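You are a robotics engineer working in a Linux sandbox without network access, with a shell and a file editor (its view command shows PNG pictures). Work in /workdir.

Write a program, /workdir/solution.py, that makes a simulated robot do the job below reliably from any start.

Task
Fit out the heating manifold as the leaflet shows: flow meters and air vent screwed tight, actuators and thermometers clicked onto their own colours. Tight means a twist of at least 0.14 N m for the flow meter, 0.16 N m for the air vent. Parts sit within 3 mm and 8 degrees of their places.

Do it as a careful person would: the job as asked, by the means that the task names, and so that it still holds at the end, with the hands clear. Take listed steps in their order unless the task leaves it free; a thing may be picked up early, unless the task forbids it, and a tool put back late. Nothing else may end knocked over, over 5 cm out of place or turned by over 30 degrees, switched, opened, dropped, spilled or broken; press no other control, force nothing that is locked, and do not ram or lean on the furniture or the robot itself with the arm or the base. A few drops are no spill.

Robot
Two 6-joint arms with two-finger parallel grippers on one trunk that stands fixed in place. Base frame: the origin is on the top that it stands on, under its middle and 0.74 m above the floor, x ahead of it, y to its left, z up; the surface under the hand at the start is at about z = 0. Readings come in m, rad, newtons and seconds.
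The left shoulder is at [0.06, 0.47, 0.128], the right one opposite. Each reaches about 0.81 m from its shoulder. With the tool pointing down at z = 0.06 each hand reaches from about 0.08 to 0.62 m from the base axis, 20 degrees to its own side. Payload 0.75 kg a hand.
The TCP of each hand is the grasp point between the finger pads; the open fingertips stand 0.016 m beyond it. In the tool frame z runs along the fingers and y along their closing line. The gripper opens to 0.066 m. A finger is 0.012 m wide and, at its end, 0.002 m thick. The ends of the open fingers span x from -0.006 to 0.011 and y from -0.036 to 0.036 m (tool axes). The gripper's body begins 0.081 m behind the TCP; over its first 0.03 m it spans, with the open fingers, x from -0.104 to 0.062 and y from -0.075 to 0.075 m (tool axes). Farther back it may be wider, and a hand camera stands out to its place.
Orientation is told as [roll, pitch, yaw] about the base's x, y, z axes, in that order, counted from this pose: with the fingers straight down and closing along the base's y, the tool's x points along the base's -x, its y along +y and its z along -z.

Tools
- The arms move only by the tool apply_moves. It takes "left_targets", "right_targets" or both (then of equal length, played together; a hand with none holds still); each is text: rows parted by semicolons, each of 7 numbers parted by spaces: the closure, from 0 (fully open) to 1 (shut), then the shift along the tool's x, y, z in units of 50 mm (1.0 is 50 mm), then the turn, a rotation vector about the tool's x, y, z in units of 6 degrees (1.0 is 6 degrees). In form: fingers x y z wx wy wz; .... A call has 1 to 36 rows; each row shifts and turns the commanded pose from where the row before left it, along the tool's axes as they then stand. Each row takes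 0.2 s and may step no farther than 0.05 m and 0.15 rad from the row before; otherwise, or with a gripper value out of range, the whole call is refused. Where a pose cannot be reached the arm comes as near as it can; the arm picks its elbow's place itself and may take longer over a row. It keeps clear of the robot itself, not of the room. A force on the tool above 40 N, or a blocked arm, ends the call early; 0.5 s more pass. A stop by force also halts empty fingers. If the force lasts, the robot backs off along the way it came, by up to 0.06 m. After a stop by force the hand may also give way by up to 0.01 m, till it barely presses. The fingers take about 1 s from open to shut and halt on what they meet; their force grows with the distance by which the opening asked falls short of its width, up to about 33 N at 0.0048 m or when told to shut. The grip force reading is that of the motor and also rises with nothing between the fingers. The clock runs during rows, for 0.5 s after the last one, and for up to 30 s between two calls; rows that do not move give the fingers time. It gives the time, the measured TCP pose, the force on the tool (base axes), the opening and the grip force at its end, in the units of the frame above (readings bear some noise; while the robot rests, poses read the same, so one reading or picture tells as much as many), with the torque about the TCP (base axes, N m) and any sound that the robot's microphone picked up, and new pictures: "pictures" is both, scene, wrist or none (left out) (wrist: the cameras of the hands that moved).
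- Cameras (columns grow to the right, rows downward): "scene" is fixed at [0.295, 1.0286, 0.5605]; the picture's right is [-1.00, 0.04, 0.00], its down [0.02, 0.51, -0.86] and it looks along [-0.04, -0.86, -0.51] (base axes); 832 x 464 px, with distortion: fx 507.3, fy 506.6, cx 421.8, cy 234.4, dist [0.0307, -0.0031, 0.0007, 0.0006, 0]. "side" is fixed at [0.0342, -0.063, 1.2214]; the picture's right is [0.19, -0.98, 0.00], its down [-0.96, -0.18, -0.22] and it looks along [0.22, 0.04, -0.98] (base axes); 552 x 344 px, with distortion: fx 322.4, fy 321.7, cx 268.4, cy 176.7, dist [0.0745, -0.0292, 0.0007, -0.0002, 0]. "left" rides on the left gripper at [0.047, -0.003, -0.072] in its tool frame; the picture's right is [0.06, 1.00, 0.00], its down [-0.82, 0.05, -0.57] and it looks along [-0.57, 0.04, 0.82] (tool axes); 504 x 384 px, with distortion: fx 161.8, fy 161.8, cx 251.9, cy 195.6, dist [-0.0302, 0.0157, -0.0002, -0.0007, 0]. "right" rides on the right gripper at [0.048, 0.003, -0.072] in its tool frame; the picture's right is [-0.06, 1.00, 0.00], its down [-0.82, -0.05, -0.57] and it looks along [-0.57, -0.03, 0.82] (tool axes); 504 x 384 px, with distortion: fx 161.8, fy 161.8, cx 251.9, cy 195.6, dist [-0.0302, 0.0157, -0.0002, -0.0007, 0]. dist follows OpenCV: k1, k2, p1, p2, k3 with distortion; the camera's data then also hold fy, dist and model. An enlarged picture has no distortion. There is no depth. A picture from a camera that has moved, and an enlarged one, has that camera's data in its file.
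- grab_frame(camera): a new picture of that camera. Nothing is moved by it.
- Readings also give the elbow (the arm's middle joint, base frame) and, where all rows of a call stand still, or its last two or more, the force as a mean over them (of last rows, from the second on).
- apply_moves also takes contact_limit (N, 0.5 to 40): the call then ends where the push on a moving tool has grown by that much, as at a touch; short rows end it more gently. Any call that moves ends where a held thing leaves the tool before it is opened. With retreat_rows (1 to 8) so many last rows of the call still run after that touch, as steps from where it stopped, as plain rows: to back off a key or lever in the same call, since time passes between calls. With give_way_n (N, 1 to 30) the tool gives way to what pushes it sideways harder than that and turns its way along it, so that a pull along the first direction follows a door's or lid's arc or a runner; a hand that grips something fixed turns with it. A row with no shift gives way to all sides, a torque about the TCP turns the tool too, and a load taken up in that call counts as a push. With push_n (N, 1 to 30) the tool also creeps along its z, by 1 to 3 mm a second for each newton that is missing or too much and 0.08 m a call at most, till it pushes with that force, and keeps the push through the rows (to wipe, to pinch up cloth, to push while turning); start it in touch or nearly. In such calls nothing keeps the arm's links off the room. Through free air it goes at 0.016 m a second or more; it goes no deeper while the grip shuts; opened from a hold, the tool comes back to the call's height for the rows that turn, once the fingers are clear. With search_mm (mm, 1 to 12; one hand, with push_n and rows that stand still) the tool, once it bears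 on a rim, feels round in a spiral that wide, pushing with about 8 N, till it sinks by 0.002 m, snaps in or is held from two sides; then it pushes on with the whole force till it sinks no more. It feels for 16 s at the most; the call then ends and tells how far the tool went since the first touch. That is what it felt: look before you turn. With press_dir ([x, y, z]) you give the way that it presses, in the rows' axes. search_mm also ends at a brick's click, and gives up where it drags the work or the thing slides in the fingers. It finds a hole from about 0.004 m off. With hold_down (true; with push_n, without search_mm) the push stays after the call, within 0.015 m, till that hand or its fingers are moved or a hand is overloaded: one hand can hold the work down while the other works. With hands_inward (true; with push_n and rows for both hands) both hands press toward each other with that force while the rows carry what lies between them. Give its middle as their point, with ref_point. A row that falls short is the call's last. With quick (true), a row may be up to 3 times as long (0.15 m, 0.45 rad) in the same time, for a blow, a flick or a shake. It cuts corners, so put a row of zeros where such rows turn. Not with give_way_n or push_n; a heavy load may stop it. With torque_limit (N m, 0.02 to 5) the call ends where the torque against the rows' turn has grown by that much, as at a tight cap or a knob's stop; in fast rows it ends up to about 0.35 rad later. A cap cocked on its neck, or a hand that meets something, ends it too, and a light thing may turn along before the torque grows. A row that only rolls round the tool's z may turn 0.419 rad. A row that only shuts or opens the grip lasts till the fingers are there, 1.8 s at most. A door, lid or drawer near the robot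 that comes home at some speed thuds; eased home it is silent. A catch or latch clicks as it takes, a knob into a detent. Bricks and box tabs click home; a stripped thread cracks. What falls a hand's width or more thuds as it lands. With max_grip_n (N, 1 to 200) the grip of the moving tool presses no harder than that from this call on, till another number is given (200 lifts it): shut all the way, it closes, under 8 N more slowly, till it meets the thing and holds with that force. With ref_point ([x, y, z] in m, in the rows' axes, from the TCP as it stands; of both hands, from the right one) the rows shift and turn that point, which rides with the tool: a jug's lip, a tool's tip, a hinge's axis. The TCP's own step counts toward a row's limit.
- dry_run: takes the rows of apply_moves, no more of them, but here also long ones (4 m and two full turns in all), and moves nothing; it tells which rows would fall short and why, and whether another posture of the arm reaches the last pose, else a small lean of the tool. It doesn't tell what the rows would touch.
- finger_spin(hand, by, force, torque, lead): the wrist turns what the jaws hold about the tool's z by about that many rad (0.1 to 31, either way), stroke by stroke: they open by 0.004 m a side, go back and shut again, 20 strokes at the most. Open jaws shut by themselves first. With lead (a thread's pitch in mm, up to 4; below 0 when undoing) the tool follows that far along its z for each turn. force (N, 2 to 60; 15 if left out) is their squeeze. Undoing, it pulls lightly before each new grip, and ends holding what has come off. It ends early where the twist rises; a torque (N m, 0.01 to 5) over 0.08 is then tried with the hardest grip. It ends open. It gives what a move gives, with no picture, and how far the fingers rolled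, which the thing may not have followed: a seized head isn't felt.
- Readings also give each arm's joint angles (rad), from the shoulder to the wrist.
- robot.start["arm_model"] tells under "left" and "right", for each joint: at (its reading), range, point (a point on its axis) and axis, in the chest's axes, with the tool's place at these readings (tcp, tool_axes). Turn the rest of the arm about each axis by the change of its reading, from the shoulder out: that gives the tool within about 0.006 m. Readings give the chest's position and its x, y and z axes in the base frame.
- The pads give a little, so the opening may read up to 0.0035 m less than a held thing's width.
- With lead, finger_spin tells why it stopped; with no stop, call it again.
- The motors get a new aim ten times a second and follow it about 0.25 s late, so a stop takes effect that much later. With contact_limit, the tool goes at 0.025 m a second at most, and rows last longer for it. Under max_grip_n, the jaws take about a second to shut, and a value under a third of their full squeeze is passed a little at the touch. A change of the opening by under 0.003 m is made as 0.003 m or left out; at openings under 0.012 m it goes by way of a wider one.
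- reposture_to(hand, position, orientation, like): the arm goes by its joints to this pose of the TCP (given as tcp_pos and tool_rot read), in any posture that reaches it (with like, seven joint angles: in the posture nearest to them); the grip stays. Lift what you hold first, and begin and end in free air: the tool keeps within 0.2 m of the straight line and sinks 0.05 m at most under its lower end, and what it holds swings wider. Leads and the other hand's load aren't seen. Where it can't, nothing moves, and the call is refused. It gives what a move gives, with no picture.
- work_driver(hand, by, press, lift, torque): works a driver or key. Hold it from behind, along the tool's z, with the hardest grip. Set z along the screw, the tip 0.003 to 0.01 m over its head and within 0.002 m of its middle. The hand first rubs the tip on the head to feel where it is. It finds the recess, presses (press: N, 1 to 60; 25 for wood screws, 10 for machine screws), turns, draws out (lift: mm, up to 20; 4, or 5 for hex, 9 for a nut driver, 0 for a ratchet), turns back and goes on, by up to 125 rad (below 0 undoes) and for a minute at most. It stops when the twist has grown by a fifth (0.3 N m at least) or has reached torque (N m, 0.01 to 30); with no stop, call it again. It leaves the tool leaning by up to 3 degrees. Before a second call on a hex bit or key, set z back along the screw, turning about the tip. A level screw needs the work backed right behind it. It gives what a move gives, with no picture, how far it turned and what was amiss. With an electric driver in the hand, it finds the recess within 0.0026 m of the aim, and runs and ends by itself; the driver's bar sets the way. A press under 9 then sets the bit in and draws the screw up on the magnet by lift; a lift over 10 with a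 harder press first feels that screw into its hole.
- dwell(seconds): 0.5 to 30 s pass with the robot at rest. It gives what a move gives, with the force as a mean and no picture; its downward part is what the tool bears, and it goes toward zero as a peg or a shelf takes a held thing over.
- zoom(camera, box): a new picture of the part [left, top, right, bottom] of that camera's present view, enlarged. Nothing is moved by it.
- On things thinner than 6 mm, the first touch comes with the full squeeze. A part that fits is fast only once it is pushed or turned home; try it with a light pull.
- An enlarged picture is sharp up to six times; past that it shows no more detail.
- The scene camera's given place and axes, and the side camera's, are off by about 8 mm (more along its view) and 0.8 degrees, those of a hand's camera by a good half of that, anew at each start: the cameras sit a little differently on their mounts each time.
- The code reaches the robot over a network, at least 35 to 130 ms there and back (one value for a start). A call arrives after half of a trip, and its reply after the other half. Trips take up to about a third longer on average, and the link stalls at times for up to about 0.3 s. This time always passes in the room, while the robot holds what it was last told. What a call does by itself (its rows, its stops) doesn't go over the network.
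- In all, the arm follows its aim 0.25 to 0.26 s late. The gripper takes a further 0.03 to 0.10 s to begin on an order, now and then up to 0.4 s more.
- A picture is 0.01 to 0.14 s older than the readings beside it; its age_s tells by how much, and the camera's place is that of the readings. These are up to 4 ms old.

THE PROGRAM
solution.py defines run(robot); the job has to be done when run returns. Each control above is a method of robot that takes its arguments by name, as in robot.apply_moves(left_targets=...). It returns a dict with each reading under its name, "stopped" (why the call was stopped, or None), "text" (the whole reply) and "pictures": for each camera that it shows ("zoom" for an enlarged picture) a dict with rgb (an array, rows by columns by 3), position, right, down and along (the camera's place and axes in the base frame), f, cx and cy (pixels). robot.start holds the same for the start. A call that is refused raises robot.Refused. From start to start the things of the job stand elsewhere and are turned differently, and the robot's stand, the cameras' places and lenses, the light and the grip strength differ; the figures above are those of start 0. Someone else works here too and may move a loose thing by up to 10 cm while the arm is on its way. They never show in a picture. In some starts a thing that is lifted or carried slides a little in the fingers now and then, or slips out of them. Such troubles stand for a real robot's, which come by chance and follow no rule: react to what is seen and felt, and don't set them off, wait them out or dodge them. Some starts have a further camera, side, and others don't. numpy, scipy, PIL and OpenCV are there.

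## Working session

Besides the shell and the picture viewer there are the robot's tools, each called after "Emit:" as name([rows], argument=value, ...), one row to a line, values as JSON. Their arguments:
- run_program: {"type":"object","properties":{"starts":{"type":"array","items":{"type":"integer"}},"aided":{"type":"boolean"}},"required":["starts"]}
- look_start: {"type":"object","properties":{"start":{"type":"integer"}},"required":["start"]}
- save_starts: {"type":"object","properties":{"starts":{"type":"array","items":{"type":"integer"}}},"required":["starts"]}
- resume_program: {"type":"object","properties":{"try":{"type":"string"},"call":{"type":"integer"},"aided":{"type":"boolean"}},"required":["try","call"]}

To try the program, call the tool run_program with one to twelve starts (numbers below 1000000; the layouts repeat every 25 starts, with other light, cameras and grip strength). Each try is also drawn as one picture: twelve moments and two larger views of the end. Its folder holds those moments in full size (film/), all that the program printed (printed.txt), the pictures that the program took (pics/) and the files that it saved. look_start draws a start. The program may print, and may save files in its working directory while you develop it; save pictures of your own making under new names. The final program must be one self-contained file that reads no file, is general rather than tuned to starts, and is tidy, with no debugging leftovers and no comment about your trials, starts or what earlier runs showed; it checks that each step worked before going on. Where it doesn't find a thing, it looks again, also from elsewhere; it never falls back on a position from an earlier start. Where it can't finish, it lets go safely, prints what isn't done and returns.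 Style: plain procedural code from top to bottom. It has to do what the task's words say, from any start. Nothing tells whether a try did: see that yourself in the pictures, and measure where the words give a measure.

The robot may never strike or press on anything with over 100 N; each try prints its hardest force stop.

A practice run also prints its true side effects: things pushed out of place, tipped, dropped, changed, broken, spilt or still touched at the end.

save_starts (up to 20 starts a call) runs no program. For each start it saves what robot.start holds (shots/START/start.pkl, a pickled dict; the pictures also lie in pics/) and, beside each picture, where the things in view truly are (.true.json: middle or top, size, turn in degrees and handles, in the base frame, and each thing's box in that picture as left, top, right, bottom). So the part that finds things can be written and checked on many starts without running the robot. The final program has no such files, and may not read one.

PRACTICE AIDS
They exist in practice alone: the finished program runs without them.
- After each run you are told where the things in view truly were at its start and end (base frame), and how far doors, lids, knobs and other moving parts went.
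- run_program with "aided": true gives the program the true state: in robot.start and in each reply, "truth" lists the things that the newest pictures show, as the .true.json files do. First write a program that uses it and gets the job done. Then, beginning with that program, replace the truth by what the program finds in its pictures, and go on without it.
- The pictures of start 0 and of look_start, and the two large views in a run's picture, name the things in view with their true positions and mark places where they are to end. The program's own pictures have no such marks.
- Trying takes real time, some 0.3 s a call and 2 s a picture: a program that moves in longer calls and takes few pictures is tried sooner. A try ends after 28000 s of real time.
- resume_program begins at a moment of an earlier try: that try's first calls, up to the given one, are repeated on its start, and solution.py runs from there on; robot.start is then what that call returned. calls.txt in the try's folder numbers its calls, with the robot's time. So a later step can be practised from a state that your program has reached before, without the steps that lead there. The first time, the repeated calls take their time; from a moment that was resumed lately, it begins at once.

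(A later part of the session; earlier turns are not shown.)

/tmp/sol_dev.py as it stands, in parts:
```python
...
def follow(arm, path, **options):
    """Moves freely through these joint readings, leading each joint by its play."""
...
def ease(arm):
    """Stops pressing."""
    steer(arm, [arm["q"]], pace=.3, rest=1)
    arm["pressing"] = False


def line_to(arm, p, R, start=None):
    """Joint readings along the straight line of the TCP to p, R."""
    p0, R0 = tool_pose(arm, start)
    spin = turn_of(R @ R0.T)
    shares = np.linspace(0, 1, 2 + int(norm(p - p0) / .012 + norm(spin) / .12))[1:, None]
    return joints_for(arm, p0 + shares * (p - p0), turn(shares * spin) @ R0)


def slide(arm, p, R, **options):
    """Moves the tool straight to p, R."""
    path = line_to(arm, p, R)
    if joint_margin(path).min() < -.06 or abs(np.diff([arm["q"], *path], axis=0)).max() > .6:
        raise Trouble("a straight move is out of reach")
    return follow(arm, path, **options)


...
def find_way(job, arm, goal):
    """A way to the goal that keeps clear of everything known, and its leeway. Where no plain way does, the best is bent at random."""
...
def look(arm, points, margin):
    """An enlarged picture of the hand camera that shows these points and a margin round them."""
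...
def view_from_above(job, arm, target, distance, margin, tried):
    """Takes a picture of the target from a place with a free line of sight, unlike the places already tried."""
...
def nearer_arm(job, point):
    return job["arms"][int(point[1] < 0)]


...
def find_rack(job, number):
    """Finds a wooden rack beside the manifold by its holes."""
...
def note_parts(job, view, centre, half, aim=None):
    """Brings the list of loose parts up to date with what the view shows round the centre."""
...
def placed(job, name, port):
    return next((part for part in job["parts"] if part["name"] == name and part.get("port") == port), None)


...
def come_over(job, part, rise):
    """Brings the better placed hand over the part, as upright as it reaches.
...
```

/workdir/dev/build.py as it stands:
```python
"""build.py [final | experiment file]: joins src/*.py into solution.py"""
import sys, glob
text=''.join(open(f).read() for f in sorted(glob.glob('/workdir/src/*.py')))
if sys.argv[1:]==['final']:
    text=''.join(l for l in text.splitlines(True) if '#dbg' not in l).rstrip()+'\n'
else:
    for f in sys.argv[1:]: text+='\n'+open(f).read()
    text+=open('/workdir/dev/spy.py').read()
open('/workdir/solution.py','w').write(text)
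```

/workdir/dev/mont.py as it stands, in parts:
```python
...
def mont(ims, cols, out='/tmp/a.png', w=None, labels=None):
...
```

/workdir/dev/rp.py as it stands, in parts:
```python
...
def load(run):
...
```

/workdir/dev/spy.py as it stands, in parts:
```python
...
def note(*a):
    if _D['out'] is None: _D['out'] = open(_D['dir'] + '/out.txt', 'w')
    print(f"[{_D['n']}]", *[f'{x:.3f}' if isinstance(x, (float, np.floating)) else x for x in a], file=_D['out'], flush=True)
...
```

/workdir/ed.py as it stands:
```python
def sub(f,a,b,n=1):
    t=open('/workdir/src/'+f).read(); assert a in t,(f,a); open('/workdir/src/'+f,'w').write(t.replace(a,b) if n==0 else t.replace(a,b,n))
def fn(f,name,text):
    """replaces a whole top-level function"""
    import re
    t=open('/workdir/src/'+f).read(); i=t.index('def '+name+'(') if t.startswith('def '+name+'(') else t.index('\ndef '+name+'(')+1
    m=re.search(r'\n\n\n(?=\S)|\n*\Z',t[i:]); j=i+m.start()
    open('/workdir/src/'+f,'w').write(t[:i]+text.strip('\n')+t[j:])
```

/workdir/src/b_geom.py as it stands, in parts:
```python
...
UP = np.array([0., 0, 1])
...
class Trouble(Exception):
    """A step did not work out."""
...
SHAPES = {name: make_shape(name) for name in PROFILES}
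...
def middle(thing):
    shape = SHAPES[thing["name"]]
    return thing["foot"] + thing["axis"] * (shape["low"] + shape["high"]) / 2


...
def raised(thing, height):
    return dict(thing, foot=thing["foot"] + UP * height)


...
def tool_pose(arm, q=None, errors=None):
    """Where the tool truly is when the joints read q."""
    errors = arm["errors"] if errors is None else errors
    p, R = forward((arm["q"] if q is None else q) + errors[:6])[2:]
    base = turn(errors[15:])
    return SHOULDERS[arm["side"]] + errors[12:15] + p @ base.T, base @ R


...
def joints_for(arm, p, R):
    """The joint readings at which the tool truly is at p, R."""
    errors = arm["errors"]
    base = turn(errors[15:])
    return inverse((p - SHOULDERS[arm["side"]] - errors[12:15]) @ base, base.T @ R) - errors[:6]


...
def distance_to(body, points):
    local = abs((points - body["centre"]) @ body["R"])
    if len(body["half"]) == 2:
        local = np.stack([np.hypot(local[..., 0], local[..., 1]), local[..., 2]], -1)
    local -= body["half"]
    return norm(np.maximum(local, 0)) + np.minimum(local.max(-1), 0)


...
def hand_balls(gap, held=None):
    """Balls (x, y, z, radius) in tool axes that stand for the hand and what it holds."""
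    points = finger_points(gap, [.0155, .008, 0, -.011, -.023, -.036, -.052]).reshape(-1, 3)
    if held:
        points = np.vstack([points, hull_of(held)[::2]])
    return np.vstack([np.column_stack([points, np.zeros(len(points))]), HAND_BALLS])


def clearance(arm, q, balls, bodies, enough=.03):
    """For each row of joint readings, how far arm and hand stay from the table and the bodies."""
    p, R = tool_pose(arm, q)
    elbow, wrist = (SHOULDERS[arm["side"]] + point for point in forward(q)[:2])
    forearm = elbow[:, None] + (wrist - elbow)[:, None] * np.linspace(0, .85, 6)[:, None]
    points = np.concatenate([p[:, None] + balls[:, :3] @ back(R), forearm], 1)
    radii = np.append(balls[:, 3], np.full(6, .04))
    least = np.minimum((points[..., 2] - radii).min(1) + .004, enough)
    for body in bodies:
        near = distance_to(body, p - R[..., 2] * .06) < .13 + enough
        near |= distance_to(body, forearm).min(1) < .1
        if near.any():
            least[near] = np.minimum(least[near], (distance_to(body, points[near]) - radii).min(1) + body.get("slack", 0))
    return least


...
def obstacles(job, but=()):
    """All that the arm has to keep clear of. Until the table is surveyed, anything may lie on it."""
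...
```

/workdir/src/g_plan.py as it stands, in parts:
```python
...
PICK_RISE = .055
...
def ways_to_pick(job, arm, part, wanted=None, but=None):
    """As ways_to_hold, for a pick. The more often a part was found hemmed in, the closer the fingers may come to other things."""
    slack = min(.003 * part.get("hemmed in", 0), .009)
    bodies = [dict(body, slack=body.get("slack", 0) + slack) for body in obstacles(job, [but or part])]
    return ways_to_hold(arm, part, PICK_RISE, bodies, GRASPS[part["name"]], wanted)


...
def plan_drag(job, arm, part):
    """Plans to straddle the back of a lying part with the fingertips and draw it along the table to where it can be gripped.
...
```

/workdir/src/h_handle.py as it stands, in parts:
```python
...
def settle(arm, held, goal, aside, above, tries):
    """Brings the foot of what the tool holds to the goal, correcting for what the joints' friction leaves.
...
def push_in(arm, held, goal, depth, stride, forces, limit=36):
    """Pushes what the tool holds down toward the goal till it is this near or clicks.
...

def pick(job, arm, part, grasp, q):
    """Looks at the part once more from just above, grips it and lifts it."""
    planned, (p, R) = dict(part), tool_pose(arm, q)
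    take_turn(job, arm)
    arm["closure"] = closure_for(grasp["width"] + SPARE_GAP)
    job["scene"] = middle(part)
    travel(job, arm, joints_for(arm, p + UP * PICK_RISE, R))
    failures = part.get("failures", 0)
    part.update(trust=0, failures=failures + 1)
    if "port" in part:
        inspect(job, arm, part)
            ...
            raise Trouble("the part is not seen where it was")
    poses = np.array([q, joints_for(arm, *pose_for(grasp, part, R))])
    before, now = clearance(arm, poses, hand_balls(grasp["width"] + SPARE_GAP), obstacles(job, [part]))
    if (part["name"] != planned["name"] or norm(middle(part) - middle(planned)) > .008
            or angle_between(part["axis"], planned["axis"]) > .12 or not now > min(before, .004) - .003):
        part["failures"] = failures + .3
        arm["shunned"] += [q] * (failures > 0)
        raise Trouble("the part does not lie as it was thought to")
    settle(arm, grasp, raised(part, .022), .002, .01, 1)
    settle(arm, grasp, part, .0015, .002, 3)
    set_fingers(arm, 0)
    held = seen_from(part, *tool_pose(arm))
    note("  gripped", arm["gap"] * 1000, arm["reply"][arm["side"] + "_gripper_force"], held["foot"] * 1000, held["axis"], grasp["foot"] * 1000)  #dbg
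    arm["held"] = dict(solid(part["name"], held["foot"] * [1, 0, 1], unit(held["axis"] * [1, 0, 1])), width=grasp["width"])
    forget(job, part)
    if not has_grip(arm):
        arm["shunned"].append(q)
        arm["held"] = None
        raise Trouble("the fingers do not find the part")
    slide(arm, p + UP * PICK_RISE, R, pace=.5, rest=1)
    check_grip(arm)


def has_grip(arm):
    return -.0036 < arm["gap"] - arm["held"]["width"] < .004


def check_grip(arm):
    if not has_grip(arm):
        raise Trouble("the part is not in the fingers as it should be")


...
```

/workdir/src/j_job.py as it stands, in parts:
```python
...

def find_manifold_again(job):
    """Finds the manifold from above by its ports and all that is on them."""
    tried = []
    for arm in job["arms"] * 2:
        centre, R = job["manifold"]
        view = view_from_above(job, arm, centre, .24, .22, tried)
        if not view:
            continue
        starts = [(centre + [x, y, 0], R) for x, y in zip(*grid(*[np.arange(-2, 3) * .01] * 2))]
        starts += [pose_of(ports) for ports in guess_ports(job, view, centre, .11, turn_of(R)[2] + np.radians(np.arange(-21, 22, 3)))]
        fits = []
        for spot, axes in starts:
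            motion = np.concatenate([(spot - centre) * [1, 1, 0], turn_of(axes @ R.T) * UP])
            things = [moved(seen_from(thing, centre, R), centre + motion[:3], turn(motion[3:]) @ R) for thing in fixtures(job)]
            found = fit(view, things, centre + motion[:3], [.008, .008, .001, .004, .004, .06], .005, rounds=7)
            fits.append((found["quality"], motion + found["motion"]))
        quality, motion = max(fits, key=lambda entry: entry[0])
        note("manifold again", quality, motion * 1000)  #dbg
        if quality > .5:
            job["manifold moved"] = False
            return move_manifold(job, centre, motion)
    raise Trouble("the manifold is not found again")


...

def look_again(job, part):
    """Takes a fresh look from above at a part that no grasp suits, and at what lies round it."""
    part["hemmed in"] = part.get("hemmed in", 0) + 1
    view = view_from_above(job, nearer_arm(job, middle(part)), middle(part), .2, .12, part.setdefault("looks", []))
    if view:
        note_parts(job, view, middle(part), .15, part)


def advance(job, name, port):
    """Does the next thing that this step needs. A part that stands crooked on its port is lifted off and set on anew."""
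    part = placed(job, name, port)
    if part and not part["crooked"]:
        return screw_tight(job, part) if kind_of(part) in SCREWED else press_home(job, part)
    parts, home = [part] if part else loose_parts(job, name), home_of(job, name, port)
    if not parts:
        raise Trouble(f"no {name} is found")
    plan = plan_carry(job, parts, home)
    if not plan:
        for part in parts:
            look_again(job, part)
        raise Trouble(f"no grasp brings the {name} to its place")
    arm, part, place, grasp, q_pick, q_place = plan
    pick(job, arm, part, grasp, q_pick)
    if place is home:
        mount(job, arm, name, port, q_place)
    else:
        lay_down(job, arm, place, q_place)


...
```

```bash
cd /workdir && cat > /tmp/e.py <<'EOF'
from ed import *
sub('h_handle.py','''def pick(job, arm, part, grasp, q):
    """Looks at the part once more from just above, grips it and lifts it."""
''','''def come_close(job, arm, part, grasp, q):
    """Looks at the part once more from just above, and lowers the open fingers toward it."""
''')
sub('h_handle.py','''    settle(arm, grasp, raised(part, .022), .002, .01, 1)
    settle(arm, grasp, part, .0015, .002, 3)
''','''    settle(arm, grasp, raised(part, .022), .002, .01, 1)


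def drag(job, arm, part, grasp, q, shift):
    """Draws a lying part along the table under the fingertips, and looks where it has come to lie."""
    come_close(job, arm, part, grasp, q)
    settle(arm, grasp, raised(part, .005), .0015, .003, 3)
    push_in(arm, grasp, raised(part, -.004), .0005, .002, [(2, 0)])
    p, R = tool_pose(arm)
    follow(arm, line_to(arm, p + shift - UP * .003, R, joints_for(arm, p - UP * .003, R)), pace=.2)
    note("  dragged", (tool_pose(arm)[0] - p) * 1000, shift * 1000, arm["reply"][arm["side"] + "_contact_force"])  #dbg
    part.update({"foot": part["foot"] + (tool_pose(arm)[0] - p) * [1, 1, 0], "failures": 0, "hemmed in": 0})
    ease(arm)
    slide(arm, tool_pose(arm)[0] + UP * PICK_RISE, R, pace=.4)
    note_parts(job, look(arm, middle(part), .075), middle(part), .12, part)


def pick(job, arm, part, grasp, q):
    """Grips the part and lifts it."""
    come_close(job, arm, part, grasp, q)
    settle(arm, grasp, part, .0015, .002, 3)
''')
sub('h_handle.py','''    slide(arm, p + UP * PICK_RISE, R, pace=.5, rest=1)
    check_grip(arm)''','''    p, R = tool_pose(arm, q)
    slide(arm, p + UP * PICK_RISE, R, pace=.5, rest=1)
    check_grip(arm)''')
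sub('g_plan.py','''    slack = min(.003 * part.get("hemmed in", 0), .009)''','''    slack = .003 * np.clip(part.get("hemmed in", 0) - 1, 0, 2)''')
fn('j_job.py','look_again','''def make_room(job, parts):
    """Takes a fresh look from above at parts that no grasp suits. A lying one that is still hemmed in is drawn clear."""
    for part in parts:
        part["hemmed in"] = part.get("hemmed in", 0) + 1
        for arm in job["arms"] if part["hemmed in"] > 1 and abs(part["axis"][2]) < .4 else ():
            worth, *plan = plan_drag(job, arm, part)
            note("drag", worth, plan[2:])  #dbg
            if worth > 0:
                return drag(job, arm, part, *plan)
        view = view_from_above(job, nearer_arm(job, middle(part)), middle(part), .2, .12, part.setdefault("looks", []))
        if view:
            note_parts(job, view, middle(part), .15, part)
    raise Trouble("no grasp brings it to its place")
''')
sub('j_job.py','''        for part in parts:
            look_again(job, part)
        raise Trouble(f"no grasp brings the {name} to its place")
''','''        return make_room(job, parts)
''')
sub('j_job.py','''        find_manifold_again(job)
    if placed''','''        find_manifold_again(job)
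    for number, rack in job["racks"].items():
        if distance_to(rack, job["scene"]) < .03:
            find_rack(job, number)
    if placed''')
EOF
PYTHONPATH=. python3 /tmp/e.py; sed -n '/^def make_room/,/^def is_done/p' src/j_job.py | head -50; grep -n "def save_job" -A8 dev/spy.py; X="saved|push|again (collar|valve|.* actuator|.*thermometer|flow)" ./lg 038_start19 384 412 200
```

```text
def make_room(job, parts):
    """Takes a fresh look from above at parts that no grasp suits. A lying one that is still hemmed in is drawn clear."""
    for part in parts:
        part["hemmed in"] = part.get("hemmed in", 0) + 1
        for arm in job["arms"] if part["hemmed in"] > 1 and abs(part["axis"][2]) < .4 else ():
            worth, *plan = plan_drag(job, arm, part)
            note("drag", worth, plan[2:])  #dbg
            if worth > 0:
                return drag(job, arm, part, *plan)
        view = view_from_above(job, nearer_arm(job, middle(part)), middle(part), .2, .12, part.setdefault("looks", []))
        if view:
            note_parts(job, view, middle(part), .15, part)
    raise Trouble("no grasp brings it to its place")


def advance(job, name, port):
    """Does the next thing that this step needs. A part that stands crooked on its port is lifted off and set on anew."""
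    part = placed(job, name, port)
    if part and not part["crooked"]:
        return screw_tight(job, part) if kind_of(part) in SCREWED else press_home(job, part)
    parts, home = [part] if part else loose_parts(job, name), home_of(job, name, port)
    if not parts:
        raise Trouble(f"no {name} is found")
    plan = plan_carry(job, parts, home)
    if not plan:
        return make_room(job, parts)
    arm, part, place, grasp, q_pick, q_place = plan
    pick(job, arm, part, grasp, q_pick)
    if place is home:
        mount(job, arm, name, port, q_place)
    else:
        lay_down(job, arm, place, q_place)


def is_done(job, name, port):
18:def save_job(job, name):
19-    j = dict(job, arms=[{k: v for k, v in a.items() if k not in ('robot', 'reply')} for a in job['arms']]); j.pop('robot', None)
20-    _pk.dump(j, open(f"{_D['dir']}/job_{name}.pkl", 'wb')); note('saved', name)
21-def load_job(robot, path):
22-    job = _pk.load(open(path, 'rb'))
23-    for a in job['arms']:
24-        a['robot'] = robot; a.setdefault('pressing', False); take_readings(a, robot.start)
25-    return job
26-class Spy:
[384] settle [-0.27 -0.21 0.11]
[385] gripped 29.800 33.300 [27.5 0.04 30.69] [-0.79 0. -0.61] [27.39 0. 30.48]
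[389] held 0.745 0.788 230 [-0.34 -0.13 0.18] [0.11 -0.03 -0.14]
[389] home 0.736 386 0.760 [0.58 0.59 0.05 -0.06 -0.1 8.6 ]
[390] settle [0.46 0.38 2.23]
[391] settle [0.16 0.36 2.55]
[391] above 0.2,0.4,18.0 t0.0 Fz-1
[397] ===== air vent 8 t 764.800 
[398] > apply_moves {} stopped in row 3 (left hand): the force on the tool passed its limit at 40 N (the readings are from after the stop)
[398] ===== air vent 8 t 765.900 the arm was stopped on its way: stopped in row 3 (left hand): the force on the tool passed its limit at 40 N (the readings are from after the stop)
[400] > apply_moves {} stopped in row 3 (left hand): the force on the tool passed its limit at 43 N (the readings are from after the stop)
[400] ===== air vent 8 t 768.800 the arm was stopped on its way: stopped in row 3 (left hand): the force on the tool passed its limit at 43 N (the readings are from after the stop)
[405] home 0.383 72 0.403 [6.62 6.09 0. 0.05 0.09 1.04]
[407] home 0.412 71 0.439 [6.55 6.55 -0. -0.13 -0.06 1.61]
[409] found valve insert 0.628 [0.36 22. 0.89 0. 0.09] [369.98 -50.69 9.54] [0.6 0.8 -0. ]
[409] found air vent -0.743 [0. 0. 0.43 0. 0.01] [314. -28. 15.39] [0.95 0.31 0.03]
[411] found air vent 0.617 [0.37 37. 0.7 0. 0.27] [358.48 -0.98 15.35] [-0.18 -0.98 0.02]
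[411] found air vent 0.617 [0.37 37. 0.7 0. 0.27] [358.48 -0.98 15.35] [-0.18 -0.98 0.02]
[411] found air vent 0.605 [0.35 39. 0.71 0. 0.26] [358.59 -1.32 15.52] [-0.19 -0.98 0.03]
[411] found air vent 0.605 [0.35 39. 0.71 0. 0.26] [358.59 -1.32 15.52] [-0.19 -0.98 0.03]
[411] found air vent 0.371 [0.44 30. 0.48 0. -0.49] [354.99 -21.39 15.15] [-0.08 -1. 0.05]
[411] found air vent 0.308 [0.35 28. 0.38 0. -0.18] [353.05 -60.81 15.52] [-0.21 0.98 0.01]
[411] found valve insert 0.420 [0.22 19. 0.85 0. -0.06] [298.34 -57.93 15.95] [-0. 0.01 1. ]
[411] found red thermometer -0.483 [0. 0. 0.86 0.86 0.01] [350. 68. 12.41] [-0.57 -0.42 0.71]
[411] found air vent 0.357 [0.3 29. 0.45 0. 0.19] [354.24 30.66 15.45] [-0.53 0.85 0.05]
[411] found air vent 0.591 [0.34 38. 0.71 0. 0.19] [358.5 -2.84 16.08] [-0.2 -0.98 0.01]
```

```bash
cd /workdir && sed -i 's/np.clip(part.get("hemmed in", 0) - 1, 0, 2)/np.clip(part.get("hemmed in", 0) - 1, 0, 3)/' src/g_plan.py && python3 dev/build.py && X="saved" ./lg 038_start19 391 397 120; cat > /tmp/q.py <<'EOF'
import pickle,numpy as np
np.set_printoptions(precision=3,suppress=True,linewidth=200)
calls,views,view=load('038_start19')
for n in range(394,403):
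    c=calls[n]; r=c[-1]
    if 'left_tcp_pos' in r: print(n,c[0],len(c[1].get('left_targets','').split(';')),np.array(r['left_joint angles']),np.array(r['left_tcp_pos']),r['left_contact_force'],r['left_moment'],r['left_finger_gap'])
print(calls[398][1]['left_targets'][:330])
job=pickle.load(open('/workdir/runs/038_start19/job_397.pkl','rb')); job['racks']=dict(enumerate(job['racks']))
arm=job['arms'][0]; print(job['manifold'][0], arm['q'], tool_pose(arm))
part=placed(job,'air vent',8); print(part['foot'])
import solution_ns if False else None
EOF
sed -i '$d' /tmp/q.py; cat >> /tmp/q.py <<'EOF'
got={}
def travel(job,arm,goal,rest=2): got['g']=goal; got['a']=arm['side']
import builtins
come_over.__globals__['travel']=travel
come_over(job,part,SHAPES['air vent']['high']-.032+.012)
print(got)
way,spare=find_way(job,arm,got['g']); print(way,spare)
for q in way: print(tool_pose(arm,q)[0],tool_pose(arm,q)[1][:,2])
balls=hand_balls(.044)
S=np.linspace(way[0],way[2],12); print(clearance(arm,S,balls,obstacles(job))*1000)
EOF
./rx /tmp/q.py
```

```text
[391] settle [0.16 0.36 2.55]
[391] above 0.2,0.4,18.0 t0.0 Fz-1
[392] push 2 0 -0.7,0.2,12.4 t0.4 Fz-0
[393] push 2 0 -0.9,0.1,10.2 t0.5 Fz2
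[394] push 2 0 -1.0,-0.1,4.8 t0.5 Fz1
[397] ===== air vent 8 t 764.800 
394 apply_moves 3 [ 1.365  0.89   0.     0.745 -0.881  1.419  1.564] [ 0.33  -0.078  0.124] [-1.5, 11.9, -0.4] [0.08, 0.15, 0.13] 0.0298
395 apply_moves 2 [ 1.365  0.89   0.     0.745 -0.881  1.419  1.564] [ 0.33  -0.078  0.123] [0.0, 2.3, -2.4] [0.18, -0.05, 0.17] 0.0298
396 apply_moves 3 [ 1.365  0.89   0.     0.745 -0.881  1.419  1.564] [ 0.33  -0.078  0.123] [-0.7, 1.8, -1.7] [0.05, 0.03, 0.04] 0.0439
397 apply_moves 4 [ 1.365  0.892  0.     0.641 -0.869  1.482  1.48 ] [ 0.331 -0.08   0.154] [-2.5, 13.3, -4.0] [-0.15, -0.11, -0.2] 0.0439
398 apply_moves 19 [ 1.346  0.845  0.     0.712 -0.831  1.466  1.454] [ 0.335 -0.069  0.154] [-4.3, 20.6, -3.2] [-0.09, 0.03, -0.09] 0.0439
399 apply_moves 1 [ 1.346  0.85   0.     0.702 -0.831  1.468  1.45 ] [ 0.334 -0.07   0.154] [-5.2, 21.3, -3.1] [-0.18, 0.01, -0.2] 0.0467
400 apply_moves 18 [ 1.29   0.806  0.     0.745 -0.805  1.468  1.403] [ 0.358 -0.048  0.161] [-0.7, 15.0, 1.8] [0.14, 0.03, 0.3] 0.0467
401 apply_moves 1 [ 1.332  0.812  0.     0.744 -0.796  1.463  1.403] [ 0.336 -0.062  0.157] [-2.0, 4.3, 1.9] [0.17, -0.05, 0.16] 0.0467
402 apply_moves 18 [ 0.031 -0.494  0.     1.665  0.012  1.88  -0.005] [0.265 0.461 0.339] [4.8, -0.3, 5.5] [0.07, -0.3, 0.03] 0.0439
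0.33333 -0.62928 0.49204 0.20705 -0.46844 0.37156 0.09406; 0.33333 -0.58843 0.53277 0.17413 -0.42166 0.39695 0.08842; 0.33333 -0.54160 0.57010 0.14212 -0.37301 0.41796 0.08355; 0.33333 -0.48918 0.60317 0.11131 -0.32292 0.43441 0.07950; 0.33333 -0.43171 0.63117 0.08199 -0.27185 0.44613 0.07631; 0.33333 -0.36986 0.65335 0.05444 -0
[0.28  0.053 0.092] [-1.364  0.893  0.638  0.87   1.484 -1.48 ] (array([ 0.327, -0.089,  0.155]), array([[-0.615, -0.002,  0.788],
       [ 0.004,  1.   ,  0.005],
       [-0.788,  0.007, -0.615]]))
[ 0.334 -0.088  0.084]
{'g': array([ 0.976,  0.397,  1.19 , -0.061,  1.561,  0.01 ]), 'a': 'right'}
[[-1.364  0.893  0.638  0.87   1.484 -1.48 ]
 [-1.378  0.727  0.649  0.967  1.41  -1.594]
 [-0.201  0.596  0.707  0.452  1.663 -0.8  ]
 [ 0.976  0.466  0.766 -0.063  1.916 -0.006]
 [ 0.976  0.397  1.19  -0.061  1.561  0.01 ]] 0.0028865740667046898
[ 0.327 -0.089  0.155] [ 0.788  0.005 -0.615]
[ 0.327 -0.089  0.27 ] [ 0.86  -0.145 -0.489]
[0.61  0.444 0.249] [ 0.277  0.406 -0.871]
[0.338 0.858 0.27 ] [ 0.057  0.001 -0.998]
[0.338 0.858 0.178] [ 0.057  0.001 -0.998]
[ 5.457 19.809 26.055 30.    30.    30.    30.    14.642 19.658 30.    30.    30.   ]
```

```bash
cd /workdir && X="saved|settle|push|again (collar|valve|.* actuator|.*thermometer|flow)|found .* (-|0\.[0-5])[0-9.]* \[.*\[.*\[" ./lg 038_start19 470 535 150 | head -40; echo; X="saved|settle|push|again (collar|.* actuator|.*thermometer|flow)|found .* (-|0\.[0-5])[0-9.]* \[.*\[.*\[" ./lg 038_start20 588 672 150 | head -70
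```

```text
[500] found valve insert 0.615 [0.52 26. 0.55 0. 0.22] [295.87 -50.13 9.58] [-0.04 1. -0.05]
[502] found red thermometer 0.767 [0.71 14. 0.71 0.78 0.39] [361.01 30.86 14.23] [-0.03 -0.02 -1. ]
[502] found valve insert 0.615 [0.67 12. 0.58 0. 0.19] [361.08 -81.99 9.6 ] [1. 0.04 -0.02]
[505] found valve insert 0.626 [0.41 39. 0.68 0. -0.07] [379.29 -48.44 15.92] [-0.01 0.04 1. ]
[507] found air vent 0.695 [0.79 13. 0.47 0. 0.15] [242.85 43.03 15.68] [-0.35 -0.94 0. ]
[507] ===== air vent 8 t 1036.200 
[507] plan air vent [-9.2 -9.2] mount [2. 2.] pick [-1. -1.]
[510] again air vent -0.618 [0.06 45. -0.87 0. 0.73] [-0.5 -0.3 -0.02]
[510] ===== air vent 8 t 1052.500 no grasp brings the air vent to its place
[513] manifold again 0.653 [4.84 7.32 -0.47 3.15 -0.71 58.58]
[517] home 0.707 86 0.819 [0.11 0.04 0. -0.13 -0.3 -0.06]
[517] inspect air vent 0.876 105 [0.61 0.04 1.07] [-0.18 0.03] 0.933
[517] ===== air vent 8 t 1071.100 
[519] home 0.745 53 0.763 [-0.85 -0.34 -0. -0.2 -0.31 0.45]
[519] inspect air vent 0.668 233 [0.83 0.41 2.78] [0.3 0.46] 0.712
[524] grip -0.8,-0.4,3.0 t0.3 Fz-2 29.800 33.000
[525] stroke -2.6,-3.5,2.3 t1.1 Fz1 29.900 2.437 0.090
[527] inspect air vent 0.756 200 [-3.06 -1.81 2.37] [-0.02 -0.26] 0.790
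[531] grip -0.8,-0.6,2.8 t0.3 Fz1 29.900 33.100
[532] stroke -0.1,-1.3,2.3 t0.5 Fz-0 29.900 2.446 0.030

[591] home 0.622 321 0.732 [-0.48 -0.57 -0. -0.02 0.1 0.75]
[591] inspect valve insert 0.567 161 [0.32 -1.17 0.41] [0.03 1.22] 0.701
[591] ===== valve insert 7 t 1113.800 
[591] plan valve insert [2.12 2.18] mount [1.65 1.69] pick [1.87 2. ]
[591] -> 2.178 right [468.71 -2.97 16.4 ] direct 0.019 [12. 0. 28.32] -30.000 [0. 0. 1.] [271.38 -77.86 78.89]
[596] again valve insert -0.568 [0.04 141. -0.93 0. 0.76] [-0.76 0.07 0.04]
[596] ===== valve insert 7 t 1125.100 the part is not seen where it was
[601] found valve insert 0.997 [0.71 60. 0.67 0. 0.77] [527.39 -90.97 9.41] [0.96 -0.27 -0.01]
[601] ===== valve insert 7 t 1139.000 
[601] plan valve insert [-9. -9.] mount [1.65 1.69] pick [-1. 1.29]
[601] -> 1.182 right [527.39 -90.97 9.41] staging 0.019 [24.22 0. 5.05] -105.000 [0.83 0.52 0.21] [146.76 -68.25 6.57]
[606] again valve insert 1.159 [0.7 148. 0.85 0. 0.75] [-0.37 -0.26 0.04]
[609] gripped 17.500 25.200 [23.61 -0.52 4.63] [-0.97 -0. 0.26] [24.22 0. 5.05]
[613] held 0.710 0.813 231 [0.22 0.31 -1.36] [0.14 -0.36 0.51]
[619] ===== valve insert 7 t 1178.300 
[619] plan valve insert [1.89 1.89] mount [1.65 1.69] pick [1.74 1.74]
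[619] -> 1.892 left [160. -60. 9.88] direct 0.019 [-15.32 0. 21. ] 60.000 [0. 0. 1.] [271.38 -77.86 78.89]
[622] again valve insert 0.641 [0.75 151. -0.09 0. 0.63] [-1.44 1.58 -0.59]
[622] ===== valve insert 7 t 1188.700 the part is not seen where it was
[623] ===== valve insert 7 t 1191.400 
[623] plan valve insert [-0.12 0.59] mount [1.65 1.69] pick [1.73 1.74]
[623] -> 0.943 right [160. -60. 9.88] staging 0.019 [-16.25 0. 25. ] 52.500 [0. 0. 1.] [160. -120. 0.]
[627] again valve insert 0.491 [0.68 146. -0.22 0. 0.64] [-1.33 2.48 -0.51]
[627] ===== valve insert 7 t 1208.800 the part is not seen where it was
[628] ===== valve insert 7 t 1211.700 
[628] plan valve insert [-0.52 0.03] mount [1.65 1.69] pick [1.73 1.73]
[628] -> 0.853 left [160. -60. 9.88] staging 0.019 [-16.25 0. 25. ] 52.500 [0. 0. 1.] [100. -80. 0.]
[633] again valve insert 0.515 [0.67 139. -0.18 0. 0.64] [-1.73 1.48 -0.53]
[633] ===== valve insert 7 t 1230.300 the part is not seen where it was
[634] ===== valve insert 7 t 1232.900 
[634] plan valve insert [-1.47 -0.37] mount [1.65 1.69] pick [1.73 1.73]
[634] -> -0.284 right [160. -60. 9.88] staging 0.019 [-16.25 0. 25. ] 52.500 [0. 0. 1.] [160. -60. 0.]
[638] again valve insert 0.506 [0.67 146. -0.19 0. 0.62] [-1.34 2.35 -0.35]
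[638] ===== valve insert 7 t 1250.700 the part is not seen where it was
[639] ===== valve insert 7 t 1253.500 
[639] plan valve insert [-1.87 -1.03] mount [1.65 1.69] pick [1.73 1.73]
[639] -> -0.302 left [160. -60. 9.88] staging 0.019 [-16.25 0. 25. ] 52.500 [0. 0. 1.] [100. -80. 0.]
[643] again valve insert 0.499 [0.73 140. -0.29 0. 0.67] [-1.28 1.42 -0.92]
[643] ===== valve insert 7 t 1270.800 the part is not seen where it was
[644] ===== valve insert 7 t 1273.600 
[644] plan valve insert [-2.57 -1.43] mount [1.65 1.69] pick [1.73 1.73]
[644] -> -0.529 right [160. -60. 9.88] staging 0.019 [-16.25 0. 25. ] 52.500 [0. 0. 1.] [160. -60. 0.]
[648] again valve insert 0.469 [0.66 146. -0.23 0. 0.62] [-1.65 2.36 -0.24]
[648] ===== valve insert 7 t 1291.000 the part is not seen where it was
[649] ===== valve insert 7 t 1293.800 
[649] plan valve insert [-2.97 -2.06] mount [1.65 1.69] pick [1.73 1.73]
[649] -> -0.533 left [160. -60. 9.88] staging 0.019 [-16.25 0. 25. ] 52.500 [0. 0. 1.] [100. -80. 0.]
[653] again valve insert 0.466 [0.73 143. -0.34 0. 0.65] [-1.49 1.43 -0.84]
[653] ===== valve insert 7 t 1311.100 the part is not seen where it was
[654] ===== valve insert 7 t 1313.900 
[654] plan valve insert [-3.41 -2.46] mount [1.65 1.69] pick [1.73 1.73]
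[654] -> -0.578 right [160. -60. 9.88] staging 0.019 [-16.25 0. 25. ] 52.500 [0. 0. 1.] [160. -60. 0.]
[658] again valve insert 0.493 [0.69 142. -0.24 0. 0.64] [-1.49 2.21 -0.34]
[658] ===== valve insert 7 t 1331.500 the part is not seen where it was
[659] ===== valve insert 7 t 1334.400 
[659] plan valve insert [-3.81 -3.05] mount [1.65 1.69] pick [1.73 1.73]
[659] -> -0.579 left [160. -60. 9.88] staging 0.019 [-16.25 0. 25. ] 52.500 [0. 0. 1.] [100. -80. 0.]
[664] again valve insert 0.495 [0.66 141. -0.19 0. 0.66] [-1.62 1.29 -0.69]
[667] gripped 17.700 25.100 [-17.3 1.25 25.49] [0.79 0. -0.61] [-16.25 0. 25. ]
[671] held 0.676 0.872 210 [-0.84 0.93 -0.2 ] [-1.64 -2.03 -2.12]
```

```bash
cd /workdir && cat > /tmp/q.py <<'EOF'
import glob
fs=[glob.glob('/workdir/runs/038_start20/dbg/%s*parts*'%k)[0] for k in ('0606','0622','0627')]
fs+=[glob.glob('/workdir/runs/038_start24/dbg/%s*parts*'%k)[0] for k in ('0527','0578','0606')]
mont(fs,3,w=480)
EOF
./rx /tmp/q.py; grep -E "^\[(527|578|606)\] again valve" runs/038_start24/out.txt | sed -E 's/  +/ /g' | cut -c1-120
```

```text
[527] again valve insert -0.599 [ 0.02 137. -0.94 0. 0.78] [-0.71 0.18 -0.14]
[578] again valve insert 0.440 [ 0.15 81. 0.89 0. -0.52] [13.34 -1.31 0.4 ]
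[606] again valve insert 0.822 [ 0.71 170. 0.26 0. 0.73] [ 1.34 -2.88 -0.9 ]
```

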